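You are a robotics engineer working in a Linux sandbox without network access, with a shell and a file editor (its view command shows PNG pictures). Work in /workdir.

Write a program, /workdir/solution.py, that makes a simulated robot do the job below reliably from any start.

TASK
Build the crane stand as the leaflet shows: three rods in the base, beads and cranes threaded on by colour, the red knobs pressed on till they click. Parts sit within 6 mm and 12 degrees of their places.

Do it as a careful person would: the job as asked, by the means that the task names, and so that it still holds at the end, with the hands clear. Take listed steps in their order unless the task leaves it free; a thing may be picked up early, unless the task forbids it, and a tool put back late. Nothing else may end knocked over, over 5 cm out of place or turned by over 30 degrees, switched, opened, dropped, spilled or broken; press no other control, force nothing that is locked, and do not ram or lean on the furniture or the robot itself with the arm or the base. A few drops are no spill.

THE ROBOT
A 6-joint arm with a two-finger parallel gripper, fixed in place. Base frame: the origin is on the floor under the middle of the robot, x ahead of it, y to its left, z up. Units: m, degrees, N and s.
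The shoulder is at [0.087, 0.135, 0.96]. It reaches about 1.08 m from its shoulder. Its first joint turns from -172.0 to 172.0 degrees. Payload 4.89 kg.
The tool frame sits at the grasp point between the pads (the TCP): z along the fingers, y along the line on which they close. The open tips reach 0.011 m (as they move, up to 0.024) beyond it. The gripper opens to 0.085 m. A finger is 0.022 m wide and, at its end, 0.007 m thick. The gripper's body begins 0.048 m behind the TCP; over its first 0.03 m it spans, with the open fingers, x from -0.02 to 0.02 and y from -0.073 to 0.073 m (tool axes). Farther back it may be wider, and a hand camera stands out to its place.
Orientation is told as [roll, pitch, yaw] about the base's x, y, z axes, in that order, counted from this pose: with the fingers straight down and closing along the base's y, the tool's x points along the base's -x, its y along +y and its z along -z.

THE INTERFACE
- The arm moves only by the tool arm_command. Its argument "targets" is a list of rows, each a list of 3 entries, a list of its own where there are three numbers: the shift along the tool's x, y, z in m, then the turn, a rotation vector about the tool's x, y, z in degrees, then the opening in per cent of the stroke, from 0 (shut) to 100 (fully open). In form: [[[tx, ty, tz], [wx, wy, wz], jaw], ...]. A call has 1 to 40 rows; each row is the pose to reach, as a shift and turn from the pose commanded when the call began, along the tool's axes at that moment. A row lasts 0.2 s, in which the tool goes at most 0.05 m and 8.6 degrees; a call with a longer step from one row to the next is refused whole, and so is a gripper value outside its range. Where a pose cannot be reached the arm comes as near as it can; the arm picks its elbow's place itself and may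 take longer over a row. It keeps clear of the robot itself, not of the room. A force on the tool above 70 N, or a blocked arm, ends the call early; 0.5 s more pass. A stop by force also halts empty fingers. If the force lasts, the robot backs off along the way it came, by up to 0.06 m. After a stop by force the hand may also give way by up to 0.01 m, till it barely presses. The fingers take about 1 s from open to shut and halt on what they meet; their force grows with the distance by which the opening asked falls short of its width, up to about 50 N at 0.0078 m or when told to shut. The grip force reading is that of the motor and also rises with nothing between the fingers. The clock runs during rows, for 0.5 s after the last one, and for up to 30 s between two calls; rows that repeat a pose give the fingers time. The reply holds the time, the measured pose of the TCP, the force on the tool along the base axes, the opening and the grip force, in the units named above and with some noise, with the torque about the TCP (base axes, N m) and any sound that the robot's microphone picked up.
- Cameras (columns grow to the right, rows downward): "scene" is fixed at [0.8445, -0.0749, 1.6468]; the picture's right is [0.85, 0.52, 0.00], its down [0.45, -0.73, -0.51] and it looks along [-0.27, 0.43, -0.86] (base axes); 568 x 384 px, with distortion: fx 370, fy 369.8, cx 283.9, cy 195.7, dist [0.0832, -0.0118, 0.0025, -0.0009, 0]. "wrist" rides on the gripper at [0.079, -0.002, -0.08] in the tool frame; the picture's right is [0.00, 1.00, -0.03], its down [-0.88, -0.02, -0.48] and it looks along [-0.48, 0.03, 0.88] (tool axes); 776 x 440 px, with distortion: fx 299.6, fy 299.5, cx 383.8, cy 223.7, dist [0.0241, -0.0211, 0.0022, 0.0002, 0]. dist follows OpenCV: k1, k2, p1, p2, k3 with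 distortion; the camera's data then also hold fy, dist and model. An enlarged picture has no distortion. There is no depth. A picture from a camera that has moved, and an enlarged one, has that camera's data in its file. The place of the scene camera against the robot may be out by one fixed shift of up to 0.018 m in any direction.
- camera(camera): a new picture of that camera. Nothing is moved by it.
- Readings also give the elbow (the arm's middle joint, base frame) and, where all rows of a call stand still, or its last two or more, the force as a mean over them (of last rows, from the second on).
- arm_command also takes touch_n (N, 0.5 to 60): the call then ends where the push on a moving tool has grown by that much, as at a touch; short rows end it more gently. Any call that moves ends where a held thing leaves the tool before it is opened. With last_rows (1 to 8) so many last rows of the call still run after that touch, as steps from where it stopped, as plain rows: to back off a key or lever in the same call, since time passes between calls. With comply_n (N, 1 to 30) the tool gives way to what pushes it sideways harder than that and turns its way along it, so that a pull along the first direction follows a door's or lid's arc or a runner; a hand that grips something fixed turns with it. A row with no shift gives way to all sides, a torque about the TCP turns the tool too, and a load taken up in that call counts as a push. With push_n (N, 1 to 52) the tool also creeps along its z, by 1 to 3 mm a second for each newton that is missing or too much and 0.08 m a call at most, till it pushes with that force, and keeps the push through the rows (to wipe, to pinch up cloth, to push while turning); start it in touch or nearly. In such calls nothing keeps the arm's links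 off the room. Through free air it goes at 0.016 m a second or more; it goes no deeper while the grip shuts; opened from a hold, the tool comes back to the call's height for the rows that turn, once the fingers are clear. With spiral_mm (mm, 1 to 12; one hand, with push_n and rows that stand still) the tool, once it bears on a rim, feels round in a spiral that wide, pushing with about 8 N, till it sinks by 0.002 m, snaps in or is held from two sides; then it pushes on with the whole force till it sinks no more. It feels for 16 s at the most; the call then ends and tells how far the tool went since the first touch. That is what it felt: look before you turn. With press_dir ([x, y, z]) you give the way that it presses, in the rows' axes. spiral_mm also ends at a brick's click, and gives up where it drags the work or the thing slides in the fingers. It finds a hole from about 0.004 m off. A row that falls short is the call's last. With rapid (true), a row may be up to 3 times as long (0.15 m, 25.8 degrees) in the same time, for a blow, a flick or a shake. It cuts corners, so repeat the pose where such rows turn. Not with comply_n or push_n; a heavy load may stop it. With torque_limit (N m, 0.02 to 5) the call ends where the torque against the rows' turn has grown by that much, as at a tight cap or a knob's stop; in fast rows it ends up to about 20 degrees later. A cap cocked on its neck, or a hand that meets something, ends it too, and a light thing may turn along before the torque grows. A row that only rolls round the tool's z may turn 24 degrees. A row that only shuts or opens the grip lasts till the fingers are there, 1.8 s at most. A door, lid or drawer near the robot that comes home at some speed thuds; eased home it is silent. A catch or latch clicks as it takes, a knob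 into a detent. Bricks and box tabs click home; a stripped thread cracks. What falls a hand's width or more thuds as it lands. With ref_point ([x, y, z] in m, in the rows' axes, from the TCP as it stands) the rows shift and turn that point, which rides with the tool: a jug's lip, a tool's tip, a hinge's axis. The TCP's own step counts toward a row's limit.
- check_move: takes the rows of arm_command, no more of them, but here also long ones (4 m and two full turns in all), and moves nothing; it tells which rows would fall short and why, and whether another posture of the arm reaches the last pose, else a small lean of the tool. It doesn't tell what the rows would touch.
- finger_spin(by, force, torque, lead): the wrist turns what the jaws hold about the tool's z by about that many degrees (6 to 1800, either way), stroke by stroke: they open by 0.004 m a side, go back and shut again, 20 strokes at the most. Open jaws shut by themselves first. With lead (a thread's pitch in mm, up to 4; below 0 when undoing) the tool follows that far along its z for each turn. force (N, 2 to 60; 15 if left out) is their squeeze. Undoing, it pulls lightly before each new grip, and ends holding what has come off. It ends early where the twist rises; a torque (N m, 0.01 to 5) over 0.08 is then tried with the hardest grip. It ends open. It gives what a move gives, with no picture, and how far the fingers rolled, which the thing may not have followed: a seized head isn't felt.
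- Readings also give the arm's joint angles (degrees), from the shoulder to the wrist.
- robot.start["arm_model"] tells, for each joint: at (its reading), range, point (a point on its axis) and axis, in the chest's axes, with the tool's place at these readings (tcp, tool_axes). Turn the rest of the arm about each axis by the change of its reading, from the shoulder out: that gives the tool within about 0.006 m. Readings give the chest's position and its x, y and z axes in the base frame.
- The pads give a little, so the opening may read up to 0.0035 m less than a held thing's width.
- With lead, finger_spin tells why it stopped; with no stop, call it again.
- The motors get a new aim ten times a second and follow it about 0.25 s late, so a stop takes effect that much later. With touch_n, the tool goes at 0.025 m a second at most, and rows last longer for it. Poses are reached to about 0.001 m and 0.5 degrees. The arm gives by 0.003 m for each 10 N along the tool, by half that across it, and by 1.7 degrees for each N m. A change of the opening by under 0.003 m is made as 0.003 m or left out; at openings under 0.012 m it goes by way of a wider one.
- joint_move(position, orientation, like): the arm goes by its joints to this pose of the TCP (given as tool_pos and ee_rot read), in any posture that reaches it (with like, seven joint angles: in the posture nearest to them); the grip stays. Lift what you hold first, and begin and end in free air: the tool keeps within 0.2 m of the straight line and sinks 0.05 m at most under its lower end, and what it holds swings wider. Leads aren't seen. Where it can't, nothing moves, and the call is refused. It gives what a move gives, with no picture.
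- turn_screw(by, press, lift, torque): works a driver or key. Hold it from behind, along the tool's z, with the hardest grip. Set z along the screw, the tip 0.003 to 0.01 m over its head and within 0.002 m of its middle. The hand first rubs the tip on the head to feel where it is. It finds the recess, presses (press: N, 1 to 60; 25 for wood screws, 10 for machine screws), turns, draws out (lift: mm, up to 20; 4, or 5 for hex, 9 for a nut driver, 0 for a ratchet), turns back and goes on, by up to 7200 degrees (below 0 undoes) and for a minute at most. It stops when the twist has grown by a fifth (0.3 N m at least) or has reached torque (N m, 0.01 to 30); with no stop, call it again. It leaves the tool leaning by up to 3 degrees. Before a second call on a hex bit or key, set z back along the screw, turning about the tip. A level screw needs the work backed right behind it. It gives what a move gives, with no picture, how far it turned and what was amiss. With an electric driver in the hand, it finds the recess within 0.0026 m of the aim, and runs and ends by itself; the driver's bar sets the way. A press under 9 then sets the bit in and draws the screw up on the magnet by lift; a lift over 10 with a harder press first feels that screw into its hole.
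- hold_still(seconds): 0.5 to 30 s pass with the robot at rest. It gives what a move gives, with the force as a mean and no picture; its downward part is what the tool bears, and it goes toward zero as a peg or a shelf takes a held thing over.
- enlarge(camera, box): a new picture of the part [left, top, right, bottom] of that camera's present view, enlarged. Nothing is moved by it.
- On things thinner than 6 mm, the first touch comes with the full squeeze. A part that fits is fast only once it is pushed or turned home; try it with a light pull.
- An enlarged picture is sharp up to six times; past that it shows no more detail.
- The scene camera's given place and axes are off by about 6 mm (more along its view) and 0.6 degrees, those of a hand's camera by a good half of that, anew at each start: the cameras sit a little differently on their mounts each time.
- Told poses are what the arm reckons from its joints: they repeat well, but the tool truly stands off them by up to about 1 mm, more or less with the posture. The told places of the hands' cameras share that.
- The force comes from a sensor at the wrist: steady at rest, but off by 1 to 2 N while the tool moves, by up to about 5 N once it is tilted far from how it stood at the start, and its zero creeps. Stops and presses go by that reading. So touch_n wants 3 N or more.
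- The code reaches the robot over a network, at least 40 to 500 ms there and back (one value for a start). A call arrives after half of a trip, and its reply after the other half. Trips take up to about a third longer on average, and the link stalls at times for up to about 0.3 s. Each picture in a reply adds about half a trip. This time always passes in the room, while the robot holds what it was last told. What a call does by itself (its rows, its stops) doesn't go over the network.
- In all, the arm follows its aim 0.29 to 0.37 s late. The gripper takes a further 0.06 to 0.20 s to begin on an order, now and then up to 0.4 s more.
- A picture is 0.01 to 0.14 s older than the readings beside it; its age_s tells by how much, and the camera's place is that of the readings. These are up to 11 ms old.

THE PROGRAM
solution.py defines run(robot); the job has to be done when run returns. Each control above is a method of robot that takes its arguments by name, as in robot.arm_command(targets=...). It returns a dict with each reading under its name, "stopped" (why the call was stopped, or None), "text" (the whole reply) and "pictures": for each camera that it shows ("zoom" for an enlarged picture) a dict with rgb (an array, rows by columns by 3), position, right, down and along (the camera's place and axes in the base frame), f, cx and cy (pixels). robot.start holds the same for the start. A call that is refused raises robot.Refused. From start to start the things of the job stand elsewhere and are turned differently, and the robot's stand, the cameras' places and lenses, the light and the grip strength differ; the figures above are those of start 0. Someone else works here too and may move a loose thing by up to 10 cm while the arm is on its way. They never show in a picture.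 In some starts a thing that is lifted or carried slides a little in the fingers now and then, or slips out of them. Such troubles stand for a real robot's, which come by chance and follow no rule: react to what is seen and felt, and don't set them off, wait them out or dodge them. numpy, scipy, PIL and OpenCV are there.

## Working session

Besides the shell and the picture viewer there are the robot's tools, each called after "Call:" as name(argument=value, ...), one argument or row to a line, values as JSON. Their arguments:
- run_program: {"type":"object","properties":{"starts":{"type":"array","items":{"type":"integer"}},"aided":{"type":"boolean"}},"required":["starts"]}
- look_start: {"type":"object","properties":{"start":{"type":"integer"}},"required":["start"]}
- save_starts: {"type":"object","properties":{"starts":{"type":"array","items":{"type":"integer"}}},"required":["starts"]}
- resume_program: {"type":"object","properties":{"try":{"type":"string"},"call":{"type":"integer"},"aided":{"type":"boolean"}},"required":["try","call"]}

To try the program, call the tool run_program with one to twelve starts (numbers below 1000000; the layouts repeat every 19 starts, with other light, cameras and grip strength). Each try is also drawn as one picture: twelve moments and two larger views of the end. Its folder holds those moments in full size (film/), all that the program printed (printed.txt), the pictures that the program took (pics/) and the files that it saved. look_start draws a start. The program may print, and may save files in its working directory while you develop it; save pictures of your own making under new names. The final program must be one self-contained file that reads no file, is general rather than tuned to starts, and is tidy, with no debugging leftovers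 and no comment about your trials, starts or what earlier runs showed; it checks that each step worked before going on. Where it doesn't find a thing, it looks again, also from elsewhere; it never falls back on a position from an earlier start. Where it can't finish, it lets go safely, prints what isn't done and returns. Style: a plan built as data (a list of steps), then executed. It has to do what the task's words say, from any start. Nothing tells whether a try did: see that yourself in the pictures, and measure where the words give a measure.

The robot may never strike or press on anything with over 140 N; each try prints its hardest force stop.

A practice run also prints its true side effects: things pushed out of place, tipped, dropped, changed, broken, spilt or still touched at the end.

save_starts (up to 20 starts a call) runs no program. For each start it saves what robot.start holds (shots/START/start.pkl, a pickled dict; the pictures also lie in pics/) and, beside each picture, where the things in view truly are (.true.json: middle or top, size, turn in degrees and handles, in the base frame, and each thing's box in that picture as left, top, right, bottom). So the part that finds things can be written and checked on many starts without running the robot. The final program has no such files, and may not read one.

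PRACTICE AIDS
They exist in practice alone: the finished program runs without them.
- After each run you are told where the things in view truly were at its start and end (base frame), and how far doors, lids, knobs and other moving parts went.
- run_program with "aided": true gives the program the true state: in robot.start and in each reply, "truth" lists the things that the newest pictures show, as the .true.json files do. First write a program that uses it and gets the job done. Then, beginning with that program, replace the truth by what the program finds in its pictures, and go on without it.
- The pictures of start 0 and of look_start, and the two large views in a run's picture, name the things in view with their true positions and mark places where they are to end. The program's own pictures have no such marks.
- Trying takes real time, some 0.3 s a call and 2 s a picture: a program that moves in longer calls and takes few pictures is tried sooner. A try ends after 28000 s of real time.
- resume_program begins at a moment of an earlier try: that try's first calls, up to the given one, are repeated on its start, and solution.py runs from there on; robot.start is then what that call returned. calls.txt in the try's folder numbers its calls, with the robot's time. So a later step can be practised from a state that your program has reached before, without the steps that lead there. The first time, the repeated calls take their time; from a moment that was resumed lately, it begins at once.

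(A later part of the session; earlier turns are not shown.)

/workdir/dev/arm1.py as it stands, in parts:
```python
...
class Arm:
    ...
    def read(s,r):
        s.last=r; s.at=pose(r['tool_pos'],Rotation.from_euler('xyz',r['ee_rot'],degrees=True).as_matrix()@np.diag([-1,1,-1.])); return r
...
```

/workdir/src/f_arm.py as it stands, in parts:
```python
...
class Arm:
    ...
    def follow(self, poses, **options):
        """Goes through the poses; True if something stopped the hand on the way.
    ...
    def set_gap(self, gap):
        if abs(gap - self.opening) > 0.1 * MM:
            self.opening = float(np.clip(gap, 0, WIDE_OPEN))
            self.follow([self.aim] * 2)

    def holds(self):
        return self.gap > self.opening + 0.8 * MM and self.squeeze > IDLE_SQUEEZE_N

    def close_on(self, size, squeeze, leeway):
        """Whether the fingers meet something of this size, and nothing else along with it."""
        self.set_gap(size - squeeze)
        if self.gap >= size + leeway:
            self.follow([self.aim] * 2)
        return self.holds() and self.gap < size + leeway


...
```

```bash
cd /workdir && cat src/j_job.py
```

```text
# ---------------------------------------------------------------- the job

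TOUCH_N, LEAST_PRESS_N, MOST_PRESS_N = 5.0, 12.0, 62.0
STRAIGHT, STRAIGHT_ENOUGH = 5.0, 9.0
ATTEMPTS = 16
POST_NAMES = ("left", "middle", "right")
# Where a part is tried, one look after the other (mm, along and across the pads).
FEELERS = [(0, 0)] * 3 + [(2.5, 0), (-2.5, 0), (0, 2.5), (0, -2.5), (4.5, 0), (-4.5, 0)]


@dataclass(frozen=True)
class Step:
    action: str
    part: str
    post: int = None

    def __str__(self):
        where = "" if self.post is None else f" ({POST_NAMES[self.post]})"
        return f"{self.action} the {self.part}{where}"


def make_plan(colours):
    """The leaflet's steps: rods, beads, lower cranes, beads, upper cranes, knobs."""
    def layer(parts):
        return [Step("put", part, post) for post, part in enumerate(parts)]

    cranes, straighten = [f"{colour} crane" for colour in colours], Step("straighten", "cranes")
    knobs = [Step(action, "knob", post) for post in range(3) for action in ("put", "press")]
    return [*layer(["rod"] * 3), *layer(["bead"] * 3), *layer(cranes[:3]), *layer(["bead"] * 3),
            straighten, *layer(cranes[3:]), *knobs, straighten]


class Builder:
    """Carries out the steps of the plan."""

    def __init__(self, pilot):
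        self.pilot, self.bench, self.arm = pilot, pilot.bench, pilot.arm
        self.scout, self.planner = Scout(pilot), Planner(pilot)
        self.load = None
        self.attempt = self.clicks_before = 0
        self.doubts = []

    def do(self, step):
        action = {"put": self.put, "press": self.press, "straighten": self.straighten}[step.action]
        for self.attempt in range(ATTEMPTS):
            try:
                return action(step)
            except Setback as setback:
                print(f"{step}: {setback}")
        raise CannotFinish(f"gave up on: {step}")

    def put(self, step):
        sort, post = self.bench.sorts[step.part], step.post
        try:
            if self.load is None:
                grasp = self.approach(sort, post)
                self.take(grasp)
                self.lift(grasp, post)
                if grasp.aside is not None:
                    self.set_down(grasp.aside)
                    raise Setback("it had to be set down for a better grip")
            views = self.insert(post).views[:1]
            self.let_go(self.bench.entry(post)[2])
        except Slipped:
            self.load, views = None, []
            if norm((self.arm.at[:3, 3] - self.bench.entry(post))[:2]) > 0.04:
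                self.scout.search_for([sort], self.arm.at[:3, 3], 7)
                raise
        self.confirm(sort, post, views)

    def choose(self, sort, post):
        """The handiest part of this sort and, if it stands upright, a grasp for it.
        A part that has strayed comes first."""
        scout = self.scout
        if not any(part.sure for part in scout.known(sort)):
            scout.search_for([sort], self.arm.at[:3, 3], 18)
        if not scout.known(sort):
            raise CannotFinish(f"no {sort.name} is to be seen")
        ranks = {part: (not part.sure, not self.bench.has_strayed(part)) for part in scout.known(sort)}
        grasps = {part: self.planner.grasp(part, post) if part.upright else None
                  for part in ranks if ranks[part] == min(ranks.values())}
        return min(grasps.items(), key=lambda option: option[1].cost if option[1] else np.inf)

    def approach(self, sort, post):
        """Goes to a part, measures it from close by and settles on a grasp."""
        part, grasp = self.choose(sort, post)
        self.scout.sight_cranes_near(part)
        for _ in range(2):
            self.measure(part, grasp)
            planned, grasp = grasp, self.planner.grasp(part, post)
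            if grasp is None or self.planner.keeps_failing(part):
                self.rake(part)
                self.shove(part)
            if grasp is None:
                self.scout.search(part.middle)
                raise Setback("the hand cannot get at it")
            if (not (planned and part.upright)
                    or norm(turn_vector(planned.entry[:3, :3].T @ grasp.entry[:3, :3])) < 35):
                break
        return grasp

    def measure(self, part, grasp):
        bench, pilot, scout, sort = self.bench, self.pilot, self.scout, part.sort
        self.arm.set_gap(grasp.opening if grasp else WIDE_OPEN)
        views = grasp and pilot.viewpoints(grasp.entry, grasp.opening, focus(part))
        if views:
            pictures = scout.pictures_from(views, focus(part), CLOSE_FIELD[sort.kind])
        else:
            size = max(0.125, 1.4 * sort.length)
            views = pilot.lookouts(part.middle, size + 0.1, (0, 25, -25)[self.attempt % 3],
                                   low=bench.cranes_near(part, 0.065))
            if sort.kind == "rod":
                views.append(pilot.lookout(part.middle, size + 0.1, 0, 42))
            pictures = scout.pictures_from(views, part.middle, size)
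        fit = measure_part(part, pictures, bench.screens(), bench.props()) if len(pictures) > 1 else None
        if fit:
            part.place = fit.place
        elif not part.sure or not scout.was_lost(part):
            self.lose_sight_of(part, "it is not where it was seen")
        if sort.kind == "knob":
            scout.sight_bore(part, pictures)

    def rake(self, part):
        """Draws a crane nearer if it lies far out."""
        arm, rake = self.arm, part.sort.kind == "crane" and self.planner.rake(part)
        if not rake:
            return
        above, down, inward = rake
        self.planner.tried.append(above)
        arm.set_gap(0)
        self.pilot.go(above)
        self.feel(down, 2 * MM)
        arm.follow(straight(shifted(arm.aim, -MM * UP), shifted(arm.aim, inward - MM * UP), 3 * MM),
                   touch_n=3 * TOUCH_N)
        arm.fly(straight(arm.aim, shifted(arm.aim, -down), 5 * MM))
        self.lose_sight_of(part, "it had to be drawn nearer")

    def shove(self, part):
        """Pushes a part that cannot be taken where it lies, if there is room for that."""
        arm, shove = self.arm, self.planner.shove(part)
        if shove is None:
            return
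        self.planner.tried.append(shove.hand)
        arm.set_gap(0)
        self.pilot.go(shove.entry)
        is_rod = part.sort.kind == "rod"
        if (arm.follow(straight(arm.aim, shove.start, 3 * MM), touch_n=TOUCH_N)
                or is_rod and self.feel(-12 * MM * UP, MM)):
            arm.fly([shifted(arm.aim, MM * UP)])
        start = arm.aim
        if (start - shove.start)[2, 3] < 3 * MM:
            to_foot = part.place[:3, 3] - apply(start, finger_reach(0) * UP)
            for way in heading(bearing(part.place[:3, 2]) + np.array([90, 0])) if is_rod else ():
                self.feel(np.clip(to_foot @ way, -7 * MM, 7 * MM) * way, 1.5 * MM)
            self.feel((shove.end - shove.start)[:3, 3], 2.5 * MM)
            arm.follow(straight(arm.aim, shifted(start, MM * UP), 6 * MM))
        arm.fly(straight(arm.aim, shove.entry, 8 * MM))
        self.lose_sight_of(part, "it had to be pushed into the open")

    def feel(self, way, step):
        """Moves slowly by this much at the most; True at a touch."""
        arm = self.arm
        return arm.follow(straight(arm.aim, shifted(arm.aim, way), step), touch_n=TOUCH_N)

    def lose_sight_of(self, part, why):
        self.bench.loose.remove(part)
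        self.scout.lost.append(part)
        self.scout.search_for([part.sort], part.middle, 3)
        raise Setback(why)

    def take(self, grasp):
        arm, part, sort, grip = self.arm, grasp.part, grasp.part.sort, grasp.grip
        self.planner.tried.append(grip.hand)
        arm.set_gap(grasp.opening)
        self.pilot.go(grasp.entry)
        nearly = shifted(grip.hand, 4 * MM * unit((grasp.entry - grip.hand)[:3, 3]))
        if arm.follow(straight(arm.aim, nearly, 4 * MM) + straight(nearly, grip.hand, 1.4 * MM),
                      touch_n=TOUCH_N):
            if norm((arm.at - grip.hand)[:3, 3]) > max(grip.slack, 2.5 * MM):
                arm.fly(straight(arm.aim, grasp.entry, 0.01))
                raise Setback("the fingers met something")
            arm.fly([shifted(arm.aim, 0.5 * MM * UP)])
        squeeze = self.bench.mm(GRIPS[sort.kind][2])
        sizes, leeway = ((sort.length, sort.width), 4 * MM) if grip.skewed else ((sort.width,), 1.7 * MM)
        if not any(arm.close_on(size, squeeze, leeway) for size in sizes):
            arm.set_gap(grasp.opening)
            arm.fly(straight(arm.aim, grasp.entry, 0.01))
            self.lose_sight_of(part, "the fingers did not close on it alone")
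        self.planner.tried.clear()
        self.bench.note_taken(part)
        self.load = Part(sort, grip.held(arm.at))

    def lift(self, grasp, post):
        """Parts that can roll are carried low over the table; the others leave the way the hand came."""
        arm, rolls = self.arm, self.load.sort.kind in ("bead", "knob")
        poses = self.pilot.low_way(post, self.load) if rolls and grasp.aside is None else []
        if not poses:
            freed = shifted(arm.aim, (18 if grasp.part.upright else 4) * MM * UP)
            poses = (straight(arm.aim, freed, 5 * MM) + straight(freed, grasp.entry, 0.01)
                     + straight(grasp.entry, shifted(grasp.entry, LIFT * UP), 0.01))
        arm.fly(poses)
        self.check_grip()

    def stance(self, post):
        stance = self.planner.stance(self.load, post)
        if stance is None:
            self.set_down()
            raise Setback("it cannot be brought there in this grip")
        return stance

    def insert(self, post):
        """Brings the held part down into its hole or onto its rod."""
        for feeler in FEELERS:
            self.find_post(post)
            self.scout.sight_load(self.load)
            self.check_stack(post)
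            stance, self.clicks_before = self.stance(post), self.arm.clicks
            if self.lower(stance, post, feeler):
                return stance
        self.set_down()
        raise Setback("it would not go on")

    def find_post(self, post):
        """Measures where the held part goes in: from close by, else from farther off."""
        scout, kind = self.scout, self.load.sort.kind
        for swerve in (None, None, 0, 25, -25):
            target = self.bench.entry(post) - (0 if kind == "rod" else 0.012) * UP
            views = (self.stance(post).views if swerve is None
                     else self.pilot.lookouts(target, 0.25 + self.load.sort.length, swerve))
            pictures = scout.pictures_from(views, target, 0.11 if kind == "knob" else 0.06, self.load)
            self.check_grip()
            if len(pictures) > 1 and scout.sight_post(post, pictures):
                return
            if scout.find_base_again(self.load):
                self.check_stack(post)
        raise CannotFinish(f"the {POST_NAMES[post]} {'hole' if kind == 'rod' else 'rod'} is not to be seen")

    def check_stack(self, post):
        """The part that went on last must still be there, or else it is put on again first."""
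        stack = self.bench.stacks[post]
        if not stack or self.scout.finds_on_post(stack[-1], post, [self.arm.aim], self.load):
            return
        if self.load:
            self.set_down()
        gone = stack.pop()
        self.scout.search_for([gone.sort], gone.middle, 5)
        self.do(Step("put", gone.sort.name, post))
        raise Setback(f"the {gone.sort.name} had come off")

    def check_grip(self):
        if not self.arm.holds():
            raise Slipped("it is no longer in the fingers")

    def lower(self, stance, post, feeler):
        """Whether the part went down as far as it should."""
        arm, bench, sort = self.arm, self.bench, self.load.sort
        entry, seat = bench.entry(post), bench.seat(sort, post)
        depth, hover = (entry - seat)[2] - stance.drop, HOVER * (2 if sort.kind == "rod" else 1)
        last = depth + (1.5 if sort.kind in ("rod", "knob") else -0.5) * MM
        across = stance.hand[:3, 1]
        aside = np.dot(feeler, [np.cross(across, UP), across]) * MM

        def hand_at(sunk):
            return shifted(stance.hand, entry + aside + sunk * (unit(seat - entry) if sunk > 0 else -UP))

        self.pilot.go(hand_at(-hover), self.load)
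        marks = [-hover, -4 * MM, 4 * MM, max(last - 4 * MM, 5 * MM), last]
        arm.follow([hand for a, b, step in zip(marks, marks[1:], (4, 1.5, 5, 1.5))
                    for hand in straight(hand_at(a), hand_at(b), step * MM)], touch_n=TOUCH_N)
        self.check_grip()
        sunk = entry[2] - (arm.at @ self.load.place)[2, 3]
        if sunk > min(depth - 3.5 * MM, 12 * MM):
            return True
        if sort.kind == "rod" and abs(sunk) > 1.5 * MM:
            self.scout.note_touch(self.load, sunk)
        arm.fly(straight(arm.aim, hand_at(min(sunk, 0) - hover), 6 * MM))
        return False

    def let_go(self, height):
        """Opens the fingers and lifts them to above the part and above a height."""
        arm, load = self.arm, self.load
        height = max(height, apply(arm.at @ load.place, load.sort.skin)[:, 2].max())
        self.load = None
        arm.set_gap(max(load.sort.width, arm.gap) + 8 * MM)
        rise = height + HOVER + 6 * MM - apply(arm.aim, finger_reach(load.sort.width) * UP)[2]
        arm.fly(arm.kinematics.glide(arm.aim, shifted(arm.aim, rise * UP), 0.012))

    def set_down(self, hand=None):
        """Puts the held part on a clearing or, if there is none, on what lies below it."""
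        arm, load = self.arm, self.load
        hand = self.planner.detour(load, arm.aim)[1] if hand is None else hand
        if hand is not None:
            self.pilot.go(shifted(hand, 0.025 * UP), load)
        fall = Part(load.sort, arm.aim @ load.place).lowest - self.bench.table + 4 * MM
        self.feel(-fall * UP, 2 * MM)
        self.bench.loose.append(Part(load.sort, arm.at @ load.place))
        self.let_go(self.bench.table)

    def confirm(self, sort, post, views):
        """Checks that the part sits in its place."""
        bench, scout = self.bench, self.scout
        part = Part(sort, pose(bench.seat(sort, post), bench.base[:3, :3]))
        if not scout.finds_on_post(part, post, views):
            scout.search_for([sort], part.middle, 5)
            raise Setback("it is not seen in its place")
        bench.stacks[post].append(part)

    def press(self, step):
        """Pushes the knob down with the shut fingertips until it has clicked."""
        arm, hand = self.arm, self.planner.press(self.bench.stacks[step.post][-1])
        if hand is None:
            raise CannotFinish("the hand cannot get at the knob")
        arm.set_gap(0)
        self.pilot.go(shifted(hand, HOVER * UP))
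        arm.follow(straight(arm.aim, shifted(hand, 3 * MM * UP), 4 * MM))
        unloaded, push = arm.force[2], 0.0
        while (push < (LEAST_PRESS_N if arm.clicks > self.clicks_before else MOST_PRESS_N)
               and (hand - arm.at)[2, 3] < 9 * MM):
            goal = shifted(arm.aim, (hand - arm.at)[:3, 3] * (0.8, 0.8, 0) - 2.5 * MM * UP)
            if arm.follow(straight(arm.aim, goal, 1.3 * MM) + [goal] * 2):
                break
            push = abs(arm.force[2] - unloaded)
        arm.follow(straight(arm.aim, hand, 3 * MM))
        arm.fly(straight(arm.aim, shifted(hand, 0.03 * UP), 8 * MM))
        if arm.clicks > self.clicks_before:
            return
        if push < LEAST_PRESS_N and self.scout.find_base_again():
            self.check_stack(step.post)
        if push < MOST_PRESS_N or self.attempt == 0:
            raise Setback("no click was heard")
        self.doubts.append(f"no click was heard from the {POST_NAMES[step.post]} knob")

    def straighten(self, step):
        """Pushes round every crane that has turned on its rod, until all are seen straight."""
        pushed = []
        for _ in range(8):
            turns = self.scout.sight_cranes(elevation=(40, 50, 30)[self.attempt % 3])
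            crane, angle = max(turns.items(), key=lambda item: abs(item[1]))
            if abs(angle) < (STRAIGHT if self.attempt < 2 else STRAIGHT_ENOUGH):
                return
            farther = 3 * np.sign(angle) * min(pushed.count((crane, angle > 0)), 3)
            pushed.append((crane, angle > 0))
            poses = self.planner.stroke(crane, angle + farther)
            if poses is None:
                raise Setback(f"the hand cannot get at the {crane.sort.name}")
            self.arm.set_gap(0)
            self.pilot.go(poses[0])
            if self.arm.follow(poses, touch_n=TOUCH_N):
                self.arm.back_off()
        raise Setback(f"the {step.part} are still askew")


def run(robot):
    arm = Arm(robot)
    eye = Eye(robot, arm)
    builder, to_do = None, ["everything"]
    try:
        bench, overview = survey(arm, eye, robot.start["pictures"]["scene"])
        builder = Builder(Pilot(arm, eye, bench))
        to_do = make_plan(builder.scout.read_colours())
        builder.scout.take_stock(overview)
        while to_do:
            builder.do(to_do[0])
            to_do.pop(0)
        print(", but ".join(["The crane stand is built"] + builder.doubts) + ".")
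    except Exception as trouble:
        print(f"Stopped: {trouble}. Not done: {'; '.join(map(str, to_do))}.")
        with suppress(Setback, robot.Refused):
            if builder and builder.load:
                builder.set_down()
            arm.back_off()
```

```bash
cd /workdir && python - <<'E'
p='src/f_arm.py'
s=open(p).read()
old='''        self.set_gap(size - squeeze)
        return self.holds() and self.gap < size + leeway
'''
new='''        self.set_gap(size - squeeze)
        if self.gap >= size + leeway:
            self.follow([self.aim] * 2)
        return self.holds() and self.gap < size + leeway
'''
if old in s:
    open(p,'w').write(s.replace(old,new))
E
grep -n -A7 "def close_on" src/f_arm.py; awk 'length>108' src/*.py; ./build.sh
```

```text
138:    def close_on(self, size, squeeze, leeway):
139-        """Whether the fingers meet something of this size, and nothing else along with it."""
140-        self.set_gap(size - squeeze)
141-        if self.gap >= size + leeway:
142-            self.follow([self.aim] * 2)
143-        return self.holds() and self.gap < size + leeway
144-
145-
2700 solution.py
```

Call:
run_program(
  starts=[2086,2095,2096,2097,2098,2099,2100,2101,2102,2103,2104,2105],
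)

```text
start 2086: the program ran to its end; ended at 994 s after 487 calls; force stops 0; side effects: none; picture: runs/054_start2086/film.png
truly, at the start (base frame, m): slate crane base middle [0.63, 0.366, 0.747], turned -140.0 degrees; brass rod middle [0.818, 0.328, 0.812], turned 122.0 degrees; white paper bead middle [0.702, 0.235, 0.754], turned -88.0 degrees; small red crane middle [0.415, 0.722, 0.765], turned 46.0 degrees; white paper bead middle [0.788, 0.297, 0.754], turned -56.0 degrees; small blue crane middle [0.346, 0.652, 0.765], turned 46.0 degrees; brass rod middle [0.871, 0.261, 0.812], turned -7.0 degrees; white paper bead middle [0.756, 0.175, 0.754], turned 0.0 degrees; small yellow crane middle [0.428, 0.572, 0.765], turned 46.0 degrees; white paper bead middle [0.701, 0.134, 0.754], turned 18.0 degrees; small purple crane middle [0.528, 0.768, 0.757], turned 36.0 degrees; brass rod middle [0.929, 0.217, 0.812], turned 68.0 degrees; white paper bead middle [0.774, 0.247, 0.754], turned 74.0 degrees; small orange crane middle [0.36, 0.503, 0.765], turned 46.0 degrees; white paper bead middle [0.871, 0.237, 0.754], turned -86.0 degrees; small green crane middle [0.278, 0.583, 0.765], turned 46.0 degrees
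truly, at the end (base frame, m): slate crane base middle [0.63, 0.366, 0.747], turned -140.0 degrees; white paper bead middle [0.63, 0.366, 0.828], turned -93.0 degrees; small red crane middle [0.716, 0.439, 0.809], turned -139.0 degrees; white paper bead middle [0.63, 0.366, 0.773], turned -43.0 degrees; small blue crane middle [0.716, 0.439, 0.864], turned -140.0 degrees; white paper bead middle [0.545, 0.293, 0.773], turned 17.0 degrees; small yellow crane middle [0.63, 0.367, 0.809], turned -139.0 degrees; white paper bead middle [0.717, 0.439, 0.773], turned 60.0 degrees; small purple crane middle [0.63, 0.367, 0.864], turned -139.0 degrees; white paper bead middle [0.717, 0.439, 0.828], turned 84.0 degrees; small orange crane middle [0.545, 0.293, 0.809], turned -140.0 degrees; white paper bead middle [0.545, 0.294, 0.828], turned -69.0 degrees; small green crane middle [0.545, 0.293, 0.864], turned -140.0 degrees; red end knob middle [0.716, 0.439, 0.885], turned -132.0 degrees; red end knob middle [0.545, 0.294, 0.885], turned 88.0 degrees; red end knob middle [0.63, 0.366, 0.883], turned 16.0 degrees
The crane stand is built.

start 2095: the program ran to its end; ended at 854 s after 462 calls; force stops 0; side effects: none; picture: runs/054_start2095/film.png
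truly, at the start (base frame, m): slate crane base middle [0.54, 0.425, 0.745], turned -74.0 degrees; brass rod middle [0.769, 0.387, 0.811], turned -21.0 degrees; white paper bead middle [0.786, 0.315, 0.752], turned 82.0 degrees; small red crane middle [0.336, 0.779, 0.763], turned 45.0 degrees; white paper bead middle [0.718, 0.373, 0.752], turned -53.0 degrees; small green crane middle [0.134, 0.653, 0.763], turned 48.0 degrees; brass rod middle [0.818, 0.36, 0.811], turned 59.0 degrees; white paper bead middle [0.744, 0.222, 0.752], turned -66.0 degrees; small yellow crane middle [0.349, 0.625, 0.763], turned 45.0 degrees; white paper bead middle [0.792, 0.144, 0.752], turned -161.0 degrees; small orange crane middle [0.278, 0.554, 0.763], turned 45.0 degrees; brass rod middle [0.86, 0.357, 0.811], turned -95.0 degrees; white paper bead middle [0.695, 0.266, 0.752], turned -84.0 degrees; small purple crane middle [0.42, 0.696, 0.763], turned 45.0 degrees; white paper bead middle [0.89, 0.295, 0.752], turned -140.0 degrees; small blue crane middle [0.265, 0.708, 0.763], turned 45.0 degrees
truly, at the end (base frame, m): slate crane base middle [0.54, 0.425, 0.745], turned -74.0 degrees; white paper bead middle [0.541, 0.425, 0.828], turned 53.0 degrees; small red crane middle [0.509, 0.536, 0.808], turned -74.0 degrees; white paper bead middle [0.573, 0.313, 0.771], turned -52.0 degrees; small green crane middle [0.509, 0.536, 0.865], turned -74.0 degrees; white paper bead middle [0.572, 0.313, 0.828], turned -125.0 degrees; small yellow crane middle [0.541, 0.424, 0.808], turned -74.0 degrees; white paper bead middle [0.509, 0.536, 0.771], turned -104.0 degrees; small orange crane middle [0.541, 0.425, 0.865], turned -74.0 degrees; white paper bead middle [0.54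, 0.424, 0.771], turned -71.0 degrees; small purple crane middle [0.573, 0.312, 0.808], turned -74.0 degrees; white paper bead middle [0.509, 0.536, 0.828], turned -112.0 degrees; small blue crane middle [0.572, 0.313, 0.865], turned -74.0 degrees; red end knob middle [0.54, 0.425, 0.885], turned 108.0 degrees; red end knob middle [0.509, 0.536, 0.885], turned -70.0 degrees; red end knob middle [0.572, 0.313, 0.885], turned -11.0 degrees
The crane stand is built.

start 2096: the program ran to its end; ended at 916 s after 485 calls; force stops 0; side effects: none; picture: runs/054_start2096/film.png
truly, at the start (base frame, m): slate crane base middle [0.616, 0.486, 0.761], turned -23.0 degrees; brass rod middle [0.886, 0.489, 0.828], turned -7.0 degrees; white paper bead middle [0.856, 0.193, 0.768], turned -177.0 degrees; small red crane middle [0.527, 0.858, 0.771], turned 117.0 degrees; white paper bead middle [0.808, 0.409, 0.768], turned 87.0 degrees; small blue crane middle [0.329, 0.759, 0.779], turned 49.0 degrees; brass rod middle [0.925, 0.417, 0.828], turned 109.0 degrees; white paper bead middle [0.845, 0.315, 0.768], turned 27.0 degrees; small yellow crane middle [0.42, 0.681, 0.779], turned 49.0 degrees; white paper bead middle [0.865, 0.384, 0.768], turned 67.0 degrees; small orange crane middle [0.354, 0.604, 0.779], turned 49.0 degrees; brass rod middle [0.949, 0.413, 0.828], turned 84.0 degrees; white paper bead middle [0.939, 0.263, 0.768], turned 22.0 degrees; small purple crane middle [0.486, 0.758, 0.779], turned 49.0 degrees; white paper bead middle [0.813, 0.214, 0.768], turned -113.0 degrees; small green crane middle [0.205, 0.707, 0.779], turned -63.0 degrees
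truly, at the end (base frame, m): slate crane base middle [0.616, 0.486, 0.761], turned -23.0 degrees; white paper bead middle [0.617, 0.487, 0.788], turned -140.0 degrees; small red crane middle [0.508, 0.532, 0.825], turned -24.0 degrees; white paper bead middle [0.616, 0.487, 0.845], turned 161.0 degrees; small blue crane middle [0.508, 0.533, 0.882], turned -23.0 degrees; white paper bead middle [0.508, 0.532, 0.788], turned 98.0 degrees; small yellow crane middle [0.616, 0.487, 0.825], turned -23.0 degrees; white paper bead middle [0.508, 0.532, 0.845], turned 158.0 degrees; small orange crane middle [0.616, 0.487, 0.882], turned -24.0 degrees; white paper bead middle [0.724, 0.44, 0.845], turned 40.0 degrees; small purple crane middle [0.724, 0.441, 0.825], turned -23.0 degrees; white paper bead middle [0.724, 0.441, 0.788], turned -95.0 degrees; small green crane middle [0.723, 0.441, 0.882], turned -23.0 degrees; red end knob middle [0.616, 0.487, 0.902], turned -91.0 degrees; red end knob middle [0.724, 0.441, 0.902], turned -39.0 degrees; red end knob middle [0.508, 0.532, 0.902], turned -9.0 degrees
The crane stand is built.

start 2097: the program ran to its end; ended at 820 s after 461 calls; force stops 0; side effects: none; picture: runs/054_start2097/film.png
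truly, at the start (base frame, m): slate crane base middle [0.521, 0.347, 0.748], turned -135.0 degrees; brass rod middle [0.839, 0.205, 0.814], turned 60.0 degrees; white paper bead middle [0.672, 0.143, 0.747], turned 89.0 degrees; small red crane middle [0.455, 0.74, 0.758], turned -179.0 degrees; white paper bead middle [0.746, -0.037, 0.755], turned 53.0 degrees; small blue crane middle [0.325, 0.581, 0.766], turned 45.0 degrees; brass rod middle [0.852, 0.174, 0.814], turned -116.0 degrees; white paper bead middle [0.757, 0.038, 0.755], turned 176.0 degrees; small yellow crane middle [0.406, 0.498, 0.766], turned 45.0 degrees; white paper bead middle [0.812, 0.127, 0.755], turned -26.0 degrees; small orange crane middle [0.336, 0.429, 0.766], turned 45.0 degrees; brass rod middle [0.904, 0.172, 0.814], turned -45.0 degrees; white paper bead middle [0.89, 0.06, 0.755], turned 9.0 degrees; small purple crane middle [0.477, 0.568, 0.766], turned 45.0 degrees; white paper bead middle [0.887, 0.097, 0.755], turned 21.0 degrees; small green crane middle [0.255, 0.512, 0.766], turned 45.0 degrees
truly, at the end (base frame, m): slate crane base middle [0.521, 0.347, 0.748], turned -135.0 degrees; white paper bead middle [0.521, 0.347, 0.774], turned 88.0 degrees; small red crane middle [0.44, 0.267, 0.81], turned 45.0 degrees; small blue crane middle [0.441, 0.268, 0.867], turned 45.0 degrees; white paper bead middle [0.603, 0.428, 0.774], turned -178.0 degrees; small yellow crane middle [0.522, 0.347, 0.811], turned 45.0 degrees; white paper bead middle [0.441, 0.267, 0.83], turned 19.0 degrees; small orange crane middle [0.521, 0.347, 0.867], turned 45.0 degrees; white paper bead middle [0.522, 0.347, 0.83], turned 84.0 degrees; small purple crane middle [0.602, 0.428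, 0.811], turned 45.0 degrees; white paper bead middle [0.602, 0.427, 0.83], turned 20.0 degrees; small green crane middle [0.603, 0.428, 0.867], turned 45.0 degrees; red end knob middle [0.441, 0.267, 0.886], turned -69.0 degrees; red end knob middle [0.521, 0.347, 0.886], turned -161.0 degrees; red end knob middle [0.602, 0.428, 0.886], turned 88.0 degrees; crane board middle [0.366, 0.539, 0.743], turned -45.0 degrees
The crane stand is built.

start 2098: the program ran to its end; ended at 1377 s after 601 calls; force stops 0; side effects: none; picture: runs/054_start2098/film.png
truly, at the start (base frame, m): slate crane base middle [0.583, 0.466, 0.757], turned -39.0 degrees; brass rod middle [0.823, 0.335, 0.821], turned -83.0 degrees; white paper bead middle [0.746, 0.243, 0.764], turned -69.0 degrees; small red crane middle [0.391, 0.788, 0.774], turned 49.0 degrees; white paper bead middle [0.714, 0.209, 0.764], turned -103.0 degrees; small green crane middle [0.181, 0.67, 0.767], turned 120.0 degrees; brass rod middle [0.852, 0.302, 0.821], turned -34.0 degrees; white paper bead middle [0.82, 0.165, 0.764], turned -75.0 degrees; small yellow crane middle [0.414, 0.642, 0.774], turned 49.0 degrees; white paper bead middle [0.785, 0.299, 0.764], turned -171.0 degrees; small blue crane middle [0.329, 0.715, 0.774], turned 49.0 degrees; brass rod middle [0.905, 0.292, 0.821], turned -27.0 degrees; white paper bead middle [0.871, 0.158, 0.764], turned 27.0 degrees; small orange crane middle [0.352, 0.569, 0.774], turned 49.0 degrees; white paper bead middle [0.851, 0.228, 0.764], turned 48.0 degrees; small purple crane middle [0.477, 0.715, 0.774], turned 49.0 degrees
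truly, at the end (base frame, m): slate crane base middle [0.587, 0.451, 0.757], turned -35.0 degrees; brass rod middle [0.677, 0.388, 0.821], turned -129.0 degrees; white paper bead middle [0.496, 0.515, 0.837], turned -66.0 degrees; small red crane middle [0.496, 0.515, 0.818], turned -35.0 degrees; white paper bead middle [0.677, 0.388, 0.782], turned -109.0 degrees; small green crane middle [0.496, 0.515, 0.872], turned -36.0 degrees; brass rod middle [0.587, 0.451, 0.821], turned 26.0 degrees; white paper bead middle [0.587, 0.452, 0.782], turned -35.0 degrees; small yellow crane middle [0.587, 0.452, 0.818], turned -36.0 degrees; white paper bead middle [0.587, 0.452, 0.837], turned 158.0 degrees; small blue crane middle [0.587, 0.452, 0.872], turned -35.0 degrees; white paper bead middle [0.496, 0.515, 0.782], turned 51.0 degrees; small orange crane middle [0.678, 0.388, 0.818], turned -34.0 degrees; white paper bead middle [0.678, 0.388, 0.837], turned 136.0 degrees; small purple crane middle [0.678, 0.388, 0.872], turned -35.0 degrees; red end knob middle [0.678, 0.388, 0.892], turned -160.0 degrees
The crane stand is built.

start 2099: the program ran to its end; ended at 880 s after 474 calls; force stops 0; side effects: none; picture: runs/054_start2099/film.png
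truly, at the start (base frame, m): slate crane base middle [0.644, 0.416, 0.745], turned -169.0 degrees; brass rod middle [0.891, 0.308, 0.811], turned 21.0 degrees; white paper bead middle [0.762, 0.191, 0.752], turned 69.0 degrees; small red crane middle [0.46, 0.769, 0.763], turned 35.0 degrees; white paper bead middle [0.835, 0.29, 0.752], turned -39.0 degrees; small blue crane middle [0.379, 0.712, 0.763], turned 35.0 degrees; brass rod middle [0.941, 0.286, 0.811], turned 172.0 degrees; white paper bead middle [0.824, 0.05, 0.752], turned -109.0 degrees; small yellow crane middle [0.445, 0.616, 0.763], turned 35.0 degrees; white paper bead middle [0.885, 0.278, 0.752], turned -29.0 degrees; small orange crane middle [0.363, 0.56, 0.763], turned 35.0 degrees; brass rod middle [0.991, 0.215, 0.811], turned 92.0 degrees; white paper bead middle [0.874, 0.068, 0.752], turned 154.0 degrees; small green crane middle [0.297, 0.656, 0.763], turned 35.0 degrees; white paper bead middle [0.915, 0.199, 0.752], turned 132.0 degrees; small purple crane middle [0.527, 0.673, 0.763], turned 35.0 degrees
truly, at the end (base frame, m): slate crane base middle [0.644, 0.416, 0.745], turned -169.0 degrees; white paper bead middle [0.644, 0.416, 0.771], turned 62.0 degrees; small red crane middle [0.531, 0.394, 0.808], turned 11.0 degrees; white paper bead middle [0.531, 0.393, 0.771], turned -32.0 degrees; small blue crane middle [0.531, 0.395, 0.864], turned 13.0 degrees; white paper bead middle [0.531, 0.395, 0.828], turned -83.0 degrees; small yellow crane middle [0.644, 0.416, 0.808], turned 12.0 degrees; white paper bead middle [0.644, 0.416, 0.828], turned -75.0 degrees; small orange crane middle [0.644, 0.416, 0.864], turned 11.0 degrees; white paper bead middle [0.756,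 0.437, 0.771], turned 160.0 degrees; small green crane middle [0.757, 0.438, 0.808], turned 11.0 degrees; white paper bead middle [0.757, 0.438, 0.828], turned 133.0 degrees; small purple crane middle [0.757, 0.438, 0.864], turned 11.0 degrees; red end knob middle [0.644, 0.416, 0.885], turned -142.0 degrees; red end knob middle [0.757, 0.438, 0.884], turned -37.0 degrees; red end knob middle [0.531, 0.394, 0.884], turned 146.0 degrees
The crane stand is built.

start 2100: the program ran to its end; ended at 984 s after 481 calls; force stops 0; side effects: none; picture: runs/054_start2100/film.png
truly, at the start (base frame, m): slate crane base middle [0.634, 0.502, 0.747], turned -76.0 degrees; brass rod middle [0.906, 0.363, 0.811], turned 158.0 degrees; white paper bead middle [0.769, 0.332, 0.746], turned -17.0 degrees; small red crane middle [0.482, 0.818, 0.765], turned 37.0 degrees; white paper bead middle [0.822, 0.183, 0.754], turned 96.0 degrees; small green crane middle [0.246, 0.713, 0.757], turned -52.0 degrees; brass rod middle [0.94, 0.323, 0.811], turned 100.0 degrees; white paper bead middle [0.804, 0.242, 0.754], turned -70.0 degrees; small yellow crane middle [0.473, 0.67, 0.765], turned 37.0 degrees; white paper bead middle [0.878, 0.18, 0.754], turned 146.0 degrees; small blue crane middle [0.406, 0.76, 0.765], turned 37.0 degrees; brass rod middle [0.979, 0.285, 0.811], turned 6.0 degrees; white paper bead middle [0.887, 0.279, 0.754], turned 113.0 degrees; small orange crane middle [0.327, 0.6, 0.757], turned 175.0 degrees; white paper bead middle [0.776, 0.123, 0.754], turned -173.0 degrees; small purple crane middle [0.55, 0.728, 0.765], turned 37.0 degrees
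truly, at the end (base frame, m): slate crane base middle [0.634, 0.502, 0.747], turned -76.0 degrees; white paper bead middle [0.607, 0.609, 0.773], turned 27.0 degrees; small red crane middle [0.607, 0.609, 0.808], turned -75.0 degrees; white paper bead middle [0.661, 0.394, 0.773], turned 132.0 degrees; small green crane middle [0.607, 0.609, 0.862], turned -76.0 degrees; white paper bead middle [0.635, 0.502, 0.827], turned 9.0 degrees; small yellow crane middle [0.634, 0.502, 0.808], turned -76.0 degrees; white paper bead middle [0.662, 0.395, 0.827], turned 150.0 degrees; small blue crane middle [0.634, 0.502, 0.862], turned -76.0 degrees; brass rod middle [0.662, 0.395, 0.811], turned 19.0 degrees; white paper bead middle [0.607, 0.61, 0.827], turned 98.0 degrees; small orange crane middle [0.662, 0.395, 0.808], turned -75.0 degrees; white paper bead middle [0.634, 0.502, 0.773], turned -136.0 degrees; small purple crane middle [0.661, 0.395, 0.862], turned -73.0 degrees; red end knob middle [0.607, 0.609, 0.881], turned -27.0 degrees; red end knob middle [0.662, 0.395, 0.882], turned 144.0 degrees
The crane stand is built.

start 2101: the program ran to its end; ended at 837 s after 463 calls; force stops 0; side effects: none; picture: runs/054_start2101/film.png
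truly, at the start (base frame, m): slate crane base middle [0.618, 0.525, 0.747], turned -152.0 degrees; brass rod middle [0.888, 0.376, 0.811], turned 13.0 degrees; white paper bead middle [0.787, 0.246, 0.754], turned -155.0 degrees; small red crane middle [0.451, 0.78, 0.765], turned 43.0 degrees; white paper bead middle [0.852, 0.322, 0.754], turned 136.0 degrees; small purple crane middle [0.538, 0.86, 0.757], turned 68.0 degrees; brass rod middle [0.931, 0.344, 0.811], turned -75.0 degrees; white paper bead middle [0.699, 0.248, 0.754], turned 95.0 degrees; small yellow crane middle [0.459, 0.633, 0.765], turned 43.0 degrees; white paper bead middle [0.83, 0.277, 0.754], turned -14.0 degrees; small orange crane middle [0.389, 0.567, 0.765], turned 43.0 degrees; brass rod middle [0.964, 0.262, 0.811], turned 101.0 degrees; white paper bead middle [0.903, 0.17, 0.754], turned 121.0 degrees; small blue crane middle [0.382, 0.714, 0.765], turned 43.0 degrees; white paper bead middle [0.951, 0.288, 0.754], turned -151.0 degrees; small green crane middle [0.312, 0.649, 0.765], turned 43.0 degrees
truly, at the end (base frame, m): slate crane base middle [0.618, 0.525, 0.747], turned -152.0 degrees; white paper bead middle [0.521, 0.473, 0.827], turned -155.0 degrees; small red crane middle [0.521, 0.473, 0.808], turned 30.0 degrees; white paper bead middle [0.619, 0.526, 0.827], turned 136.0 degrees; small purple crane middle [0.521, 0.472, 0.862], turned 26.0 degrees; white paper bead middle [0.715, 0.577, 0.773], turned 88.0 degrees; small yellow crane middle [0.617, 0.525, 0.808], turned 29.0 degrees; white paper bead middle [0.618, 0.525, 0.773], turned 5.0 degrees; small orange crane middle [0.617, 0.525, 0.862], turned 29.0 degrees; white paper bead middle [0.521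, 0.474, 0.773], turned 144.0 degrees; small blue crane middle [0.715, 0.578, 0.808], turned 29.0 degrees; white paper bead middle [0.715, 0.578, 0.827], turned -91.0 degrees; small green crane middle [0.715, 0.578, 0.862], turned 28.0 degrees; red end knob middle [0.715, 0.578, 0.881], turned -11.0 degrees; red end knob middle [0.521, 0.473, 0.881], turned 40.0 degrees; red end knob middle [0.618, 0.526, 0.881], turned 166.0 degrees
The crane stand is built.

start 2102: the program ran to its end; ended at 1016 s after 516 calls; force stops 0; side effects: none; picture: runs/054_start2102/film.png
truly, at the start (base frame, m): slate crane base middle [0.595, 0.427, 0.761], turned -85.0 degrees; brass rod middle [0.869, 0.307, 0.829], turned -115.0 degrees; white paper bead middle [0.678, 0.212, 0.768], turned 37.0 degrees; small red crane middle [0.466, 0.849, 0.771], turned -93.0 degrees; white paper bead middle [0.822, 0.264, 0.768], turned 157.0 degrees; small blue crane middle [0.324, 0.694, 0.779], turned 45.0 degrees; brass rod middle [0.895, 0.276, 0.829], turned 109.0 degrees; white paper bead middle [0.752, 0.178, 0.768], turned 155.0 degrees; small yellow crane middle [0.408, 0.609, 0.779], turned 45.0 degrees; white paper bead middle [0.784, 0.207, 0.768], turned -130.0 degrees; small orange crane middle [0.336, 0.537, 0.779], turned 45.0 degrees; brass rod middle [0.924, 0.215, 0.829], turned 178.0 degrees; white paper bead middle [0.786, 0.11, 0.768], turned 136.0 degrees; small purple crane middle [0.48, 0.681, 0.779], turned 45.0 degrees; white paper bead middle [0.711, 0.11, 0.768], turned -21.0 degrees; small green crane middle [0.165, 0.693, 0.773], turned -167.0 degrees
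truly, at the end (base frame, m): slate crane base middle [0.595, 0.427, 0.761], turned -85.0 degrees; white paper bead middle [0.605, 0.31, 0.846], turned 36.0 degrees; small red crane middle [0.585, 0.545, 0.825], turned -85.0 degrees; white paper bead middle [0.605, 0.31, 0.788], turned 168.0 degrees; small blue crane middle [0.586, 0.545, 0.883], turned -85.0 degrees; white paper bead middle [0.595, 0.427, 0.788], turned -157.0 degrees; small yellow crane middle [0.595, 0.428, 0.825], turned -86.0 degrees; white paper bead middle [0.586, 0.545, 0.846], turned -99.0 degrees; small orange crane middle [0.595, 0.427, 0.883], turned -85.0 degrees; brass rod middle [0.605, 0.31, 0.829], turned -167.0 degrees; white paper bead middle [0.596, 0.428, 0.846], turned 172.0 degrees; small purple crane middle [0.605, 0.31, 0.825], turned -85.0 degrees; white paper bead middle [0.586, 0.545, 0.788], turned 5.0 degrees; small green crane middle [0.605, 0.31, 0.883], turned -85.0 degrees; red end knob middle [0.585, 0.545, 0.903], turned 28.0 degrees; red end knob middle [0.605, 0.31, 0.904], turned 126.0 degrees
The crane stand is built.

start 2103: the program ran to its end; ended at 980 s after 488 calls; force stops 0; side effects: none; picture: runs/054_start2103/film.png
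truly, at the start (base frame, m): slate crane base middle [0.569, 0.34, 0.757], turned 23.0 degrees; brass rod middle [0.789, 0.161, 0.821], turned 117.0 degrees; white paper bead middle [0.701, 0.02, 0.763], turned 89.0 degrees; small red crane middle [0.436, 0.642, 0.774], turned 39.0 degrees; white paper bead middle [0.755, 0.157, 0.763], turned -130.0 degrees; small green crane middle [0.284, 0.52, 0.774], turned 39.0 degrees; brass rod middle [0.821, 0.156, 0.821], turned 79.0 degrees; white paper bead middle [0.769, -0.109, 0.763], turned 78.0 degrees; small yellow crane middle [0.432, 0.492, 0.774], turned 39.0 degrees; white paper bead middle [0.753, -0.046, 0.763], turned -77.0 degrees; small orange crane middle [0.356, 0.431, 0.774], turned 39.0 degrees; brass rod middle [0.872, 0.093, 0.821], turned 10.0 degrees; white paper bead middle [0.795, -0.068, 0.763], turned -166.0 degrees; small purple crane middle [0.507, 0.553, 0.774], turned 39.0 degrees; white paper bead middle [0.842, -0.037, 0.763], turned 176.0 degrees; small blue crane middle [0.36, 0.581, 0.774], turned 39.0 degrees
truly, at the end (base frame, m): slate crane base middle [0.569, 0.34, 0.757], turned 23.0 degrees; white paper bead middle [0.672, 0.385, 0.838], turned 149.0 degrees; small red crane middle [0.466, 0.294, 0.818], turned 28.0 degrees; white paper bead middle [0.671, 0.384, 0.782], turned -128.0 degrees; small green crane middle [0.465, 0.295, 0.873], turned 24.0 degrees; white paper bead middle [0.569, 0.34, 0.838], turned 108.0 degrees; small yellow crane middle [0.568, 0.34, 0.818], turned 24.0 degrees; white paper bead middle [0.466, 0.295, 0.782], turned -65.0 degrees; small orange crane middle [0.568, 0.34, 0.873], turned 23.0 degrees; white paper bead middle [0.568, 0.34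, 0.782], turned 174.0 degrees; small purple crane middle [0.672, 0.385, 0.818], turned 23.0 degrees; white paper bead middle [0.465, 0.295, 0.838], turned 88.0 degrees; small blue crane middle [0.672, 0.385, 0.873], turned 22.0 degrees; red end knob middle [0.569, 0.34, 0.892], turned -117.0 degrees; red end knob middle [0.672, 0.385, 0.892], turned 92.0 degrees; red end knob middle [0.466, 0.295, 0.892], turned 111.0 degrees
The crane stand is built.

start 2104: the program ran to its end; ended at 927 s after 499 calls; force stops 0; side effects: none; picture: runs/054_start2104/film.png
truly, at the start (base frame, m): slate crane base middle [0.659, 0.363, 0.761], turned 107.0 degrees; brass rod middle [0.883, 0.309, 0.825], turned -178.0 degrees; white paper bead middle [0.789, 0.09, 0.768], turned -9.0 degrees; small red crane middle [0.529, 0.812, 0.771], turned 43.0 degrees; white paper bead middle [0.828, 0.241, 0.768], turned 118.0 degrees; small green crane middle [0.317, 0.574, 0.779], turned 46.0 degrees; brass rod middle [0.933, 0.283, 0.825], turned 15.0 degrees; white paper bead middle [0.863, 0.159, 0.768], turned 12.0 degrees; small yellow crane middle [0.466, 0.565, 0.779], turned 46.0 degrees; white paper bead middle [0.879, 0.201, 0.768], turned -150.0 degrees; small orange crane middle [0.399, 0.495, 0.779], turned 46.0 degrees; brass rod middle [0.98, 0.233, 0.825], turned 78.0 degrees; white paper bead middle [0.806, 0.204, 0.768], turned -137.0 degrees; small blue crane middle [0.384, 0.644, 0.779], turned 46.0 degrees; white paper bead middle [0.966, 0.162, 0.768], turned -77.0 degrees; small purple crane middle [0.614, 0.744, 0.771], turned 152.0 degrees
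truly, at the end (base frame, m): slate crane base middle [0.659, 0.363, 0.761], turned 107.0 degrees; white paper bead middle [0.627, 0.47, 0.787], turned 17.0 degrees; small red crane middle [0.627, 0.469, 0.822], turned -73.0 degrees; white paper bead middle [0.692, 0.255, 0.787], turned 117.0 degrees; small green crane middle [0.627, 0.469, 0.877], turned -73.0 degrees; white paper bead middle [0.66, 0.363, 0.842], turned 12.0 degrees; small yellow crane middle [0.66, 0.363, 0.822], turned -73.0 degrees; white paper bead middle [0.66, 0.363, 0.787], turned -139.0 degrees; small orange crane middle [0.66, 0.363, 0.877], turned -73.0 degrees; brass rod middle [0.692, 0.255, 0.825], turned 94.0 degrees; white paper bead middle [0.627, 0.47, 0.842], turned -37.0 degrees; small blue crane middle [0.692, 0.255, 0.822], turned -73.0 degrees; white paper bead middle [0.691, 0.255, 0.842], turned -60.0 degrees; small purple crane middle [0.691, 0.255, 0.877], turned -72.0 degrees; red end knob middle [0.627, 0.47, 0.898], turned 43.0 degrees; red end knob middle [0.659, 0.362, 0.896], turned 93.0 degrees
The crane stand is built.

start 2105: the program ran to its end; ended at 90 s after 60 calls; force stops 0; side effects: none; picture: runs/054_start2105/film.png
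truly, at the start (base frame, m): slate crane base middle [0.63, 0.366, 0.747], turned -140.0 degrees; brass rod middle [0.818, 0.328, 0.812], turned 122.0 degrees; white paper bead middle [0.702, 0.235, 0.754], turned -88.0 degrees; small red crane middle [0.415, 0.722, 0.765], turned 46.0 degrees; white paper bead middle [0.788, 0.297, 0.754], turned -56.0 degrees; small blue crane middle [0.346, 0.652, 0.765], turned 46.0 degrees; brass rod middle [0.871, 0.261, 0.812], turned -7.0 degrees; white paper bead middle [0.756, 0.175, 0.754], turned 0.0 degrees; small yellow crane middle [0.428, 0.572, 0.765], turned 46.0 degrees; white paper bead middle [0.701, 0.134, 0.754], turned 18.0 degrees; small purple crane middle [0.528, 0.768, 0.757], turned 36.0 degrees; brass rod middle [0.929, 0.217, 0.812], turned 68.0 degrees; white paper bead middle [0.774, 0.247, 0.754], turned 74.0 degrees; small orange crane middle [0.36, 0.503, 0.765], turned 46.0 degrees; white paper bead middle [0.871, 0.237, 0.754], turned -86.0 degrees; small green crane middle [0.278, 0.583, 0.765], turned 46.0 degrees
truly, at the end (base frame, m): slate crane base middle [0.63, 0.366, 0.747], turned -140.0 degrees; brass rod middle [0.818, 0.328, 0.812], turned 122.0 degrees; white paper bead middle [0.702, 0.235, 0.754], turned -88.0 degrees; small red crane middle [0.415, 0.722, 0.765], turned 46.0 degrees; white paper bead middle [0.788, 0.297, 0.754], turned -56.0 degrees; small blue crane middle [0.346, 0.652, 0.765], turned 46.0 degrees; brass rod middle [0.871, 0.261, 0.812], turned -7.0 degrees; white paper bead middle [0.756, 0.175, 0.754], turned 0.0 degrees; small yellow crane middle [0.428, 0.572, 0.765], turned 46.0 degrees; white paper bead middle [0.701, 0.134, 0.754], turned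 18.0 degrees; small purple crane middle [0.528, 0.768, 0.757], turned 36.0 degrees; brass rod middle [0.929, 0.217, 0.812], turned 68.0 degrees; white paper bead middle [0.774, 0.247, 0.754], turned 74.0 degrees; small orange crane middle [0.36, 0.503, 0.765], turned 46.0 degrees; white paper bead middle [0.871, 0.237, 0.754], turned -86.0 degrees; small green crane middle [0.278, 0.583, 0.765], turned 46.0 degrees
Stopped: the base and the leaflet were not both found. Not done: everything.
```

```bash
cd /workdir && ls runs/054_start2105 runs/054_start2105/pics | head -80; head -c 5000 runs/054_start2105/trace.txt; echo; grep -n "def survey" -A75 src/*.py | cut -d- -f3- | head -130
```

```text
runs/054_start2105:
calls.pkl
calls.txt
film
film.png
pics
printed.txt
solution.py
trace.txt

runs/054_start2105/pics:
000_scene.json
000_scene.png
000_wrist.json
000_wrist.png
003_zoom.json
003_zoom.png
006_zoom.json
006_zoom.png
008_wrist.json
008_wrist.png
011_wrist.json
011_wrist.png
013_wrist.json
013_wrist.png
015_wrist.json
015_wrist.png
018_wrist.json
018_wrist.png
020_wrist.json
020_wrist.png
023_wrist.json
023_wrist.png
026_wrist.json
026_wrist.png
028_wrist.json
028_wrist.png
030_wrist.json
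030_wrist.png
033_wrist.json
033_wrist.png
035_wrist.json
035_wrist.png
037_wrist.json
037_wrist.png
040_wrist.json
040_wrist.png
042_wrist.json
042_wrist.png
045_wrist.json
045_wrist.png
048_wrist.json
048_wrist.png
050_wrist.json
050_wrist.png
052_wrist.json
052_wrist.png
055_wrist.json
055_wrist.png
057_wrist.json
057_wrist.png
059_wrist.json
059_wrist.png
062_wrist.json
062_wrist.png
064_wrist.json
064_wrist.png
066_wrist.json
066_wrist.png
069_wrist.json
069_wrist.png
071_wrist.json
071_wrist.png
[5 2s] pads score 0.88/0.83 at [-1.53  0.11  8.26] lean 0.3 yaw 0.1 [0.26 0.19 0.08]
[19 4s] base None None
[37 6s] base None None
[59 11s] base None None
[59 11s] >> Stopped: the base and the leaflet were not both found. Not done: everything.
[59 11s] Traceback (most recent call last):
  File "solution.py", line 2556, in run
    bench, overview = survey(arm, eye, robot.start["pictures"]["scene"])
                      ~~~~~~^^^^^^^^^^^^^^^^^^^^^^^^^^^^^^^^^^^^^^^^^^^^
  File "solution.py", line 1941, in survey
    raise CannotFinish("the base and the leaflet were not both found")
<run_path>.CannotFinish: the base and the leaflet were not both found

[60 11s] END real 117 s 90.4

src/i_scout.py:24:def survey(arm, eye, scene):
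    """Finds the base and the leaflet."""
    start_height = arm.aim[2, 3]
    for _ in range(3):
        arm.fly(arm.kinematics.glide(arm.aim, shifted(arm.aim, 0.04 * UP), 0.03))
        if eye.calibrate():
            break
    else:
        raise CannotFinish("the wrist camera does not show the fingers")
    for span, rise in ((30, 0.18), (45, 0.24), (60, 0.15)):
        overview, outward, centre = look_over_table(arm, eye, scene, span, start_height + rise)
        centre[2] = rough_level(overview, centre) + 11 * MM
        base = find_base(overview, centre, 0.015 * span)
        leaflet = base and find_leaflet(overview + outward, base.place[2, 3] - BASE_SIZE[2] * MM)
        if leaflet is not None:
            facing = turn(UP, 0 if base.place[:3, 0] @ leaflet[:3, 0] > 0 else 180)
            return Bench(base.place @ facing, base.scale, leaflet), overview
    raise CannotFinish("the base and the leaflet were not both found")


class Scout:
    """Keeps the knowledge of the table up to date."""

    def __init__(self, pilot):
        self.pilot, self.bench, self.arm, self.eye = pilot, pilot.bench, pilot.arm, pilot.eye
        self.searched, self.lost = [], []

    def pictures_from(self, views, point, field, load=None):
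        pictures = []
        for view in views:
            if view is not None:
                self.pilot.go(view, load)
                pictures.append(self.eye.take(point, field))
        return pictures

    def read_colours(self):
        bench = self.bench
        for side, elevation in ((0, 50), (20, 40), (-20, 40), (0, 65)):
            middle = apply(bench.leaflet, (-0.085, 0.01, 0))
            view = self.pilot.lookout(middle, 0.48, side, elevation)
            for picture in self.pictures_from([view], middle, 0.25):
                leaflet, colours = read_leaflet(picture, bench.leaflet, bench.table)
                if colours:
                    bench.leaflet = leaflet
                    return colours
        raise CannotFinish("the colours on the leaflet could not be read")

    def known(self, sort):
        return [part for part in self.bench.loose if part.sort is sort]

    def unbuilt(self, sort):
        return KIT[sort.kind] - sum(part.sort is sort for part in self.bench.built)

    def was_lost(self, part):
        """Whether a part has been sought in vain at this very place."""
        return any(other.sort is part.sort and overlap(part, other) for other in self.lost)

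    def learn_hues(self, pictures, centre, radius):
        """Colours shift with the light, so the cranes are named by the order of their hues.
        Only half of each shift is kept, since it also changes from view to view."""
        bench, sorts, cranes = self.bench, self.bench.sorts_of("crane"), []
        for sort in sorts:
            for fit in Finder(sort, pictures, centre, radius, bench.screens(), bench.props()).find([]):
                crane = Part(sort, fit.place, fit.evidence > CLEAR_EVIDENCE)
                if crane.sure and all(norm(crane.middle - other.middle) > 0.03 for other in cranes):
                    cranes.append(crane)
        hues = [hue_of(crane, pictures) for crane in cranes]
        shifts = wrap(np.subtract.outer(hues, [sort.hue for sort in sorts]))
        for seen, named in zip(*linear_sum_assignment(np.minimum(abs(shifts), 40) ** 2)):
            if abs(shifts[seen, named]) < 25:
                sorts[named].hue += float(shifts[seen, named]) / 2

    def is_other_crane(self, part, pictures):
        """Whether a sighting shows a crane of another colour, to judge by its place or else its hue."""
        if part.sort.kind != "crane":
            return False
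```

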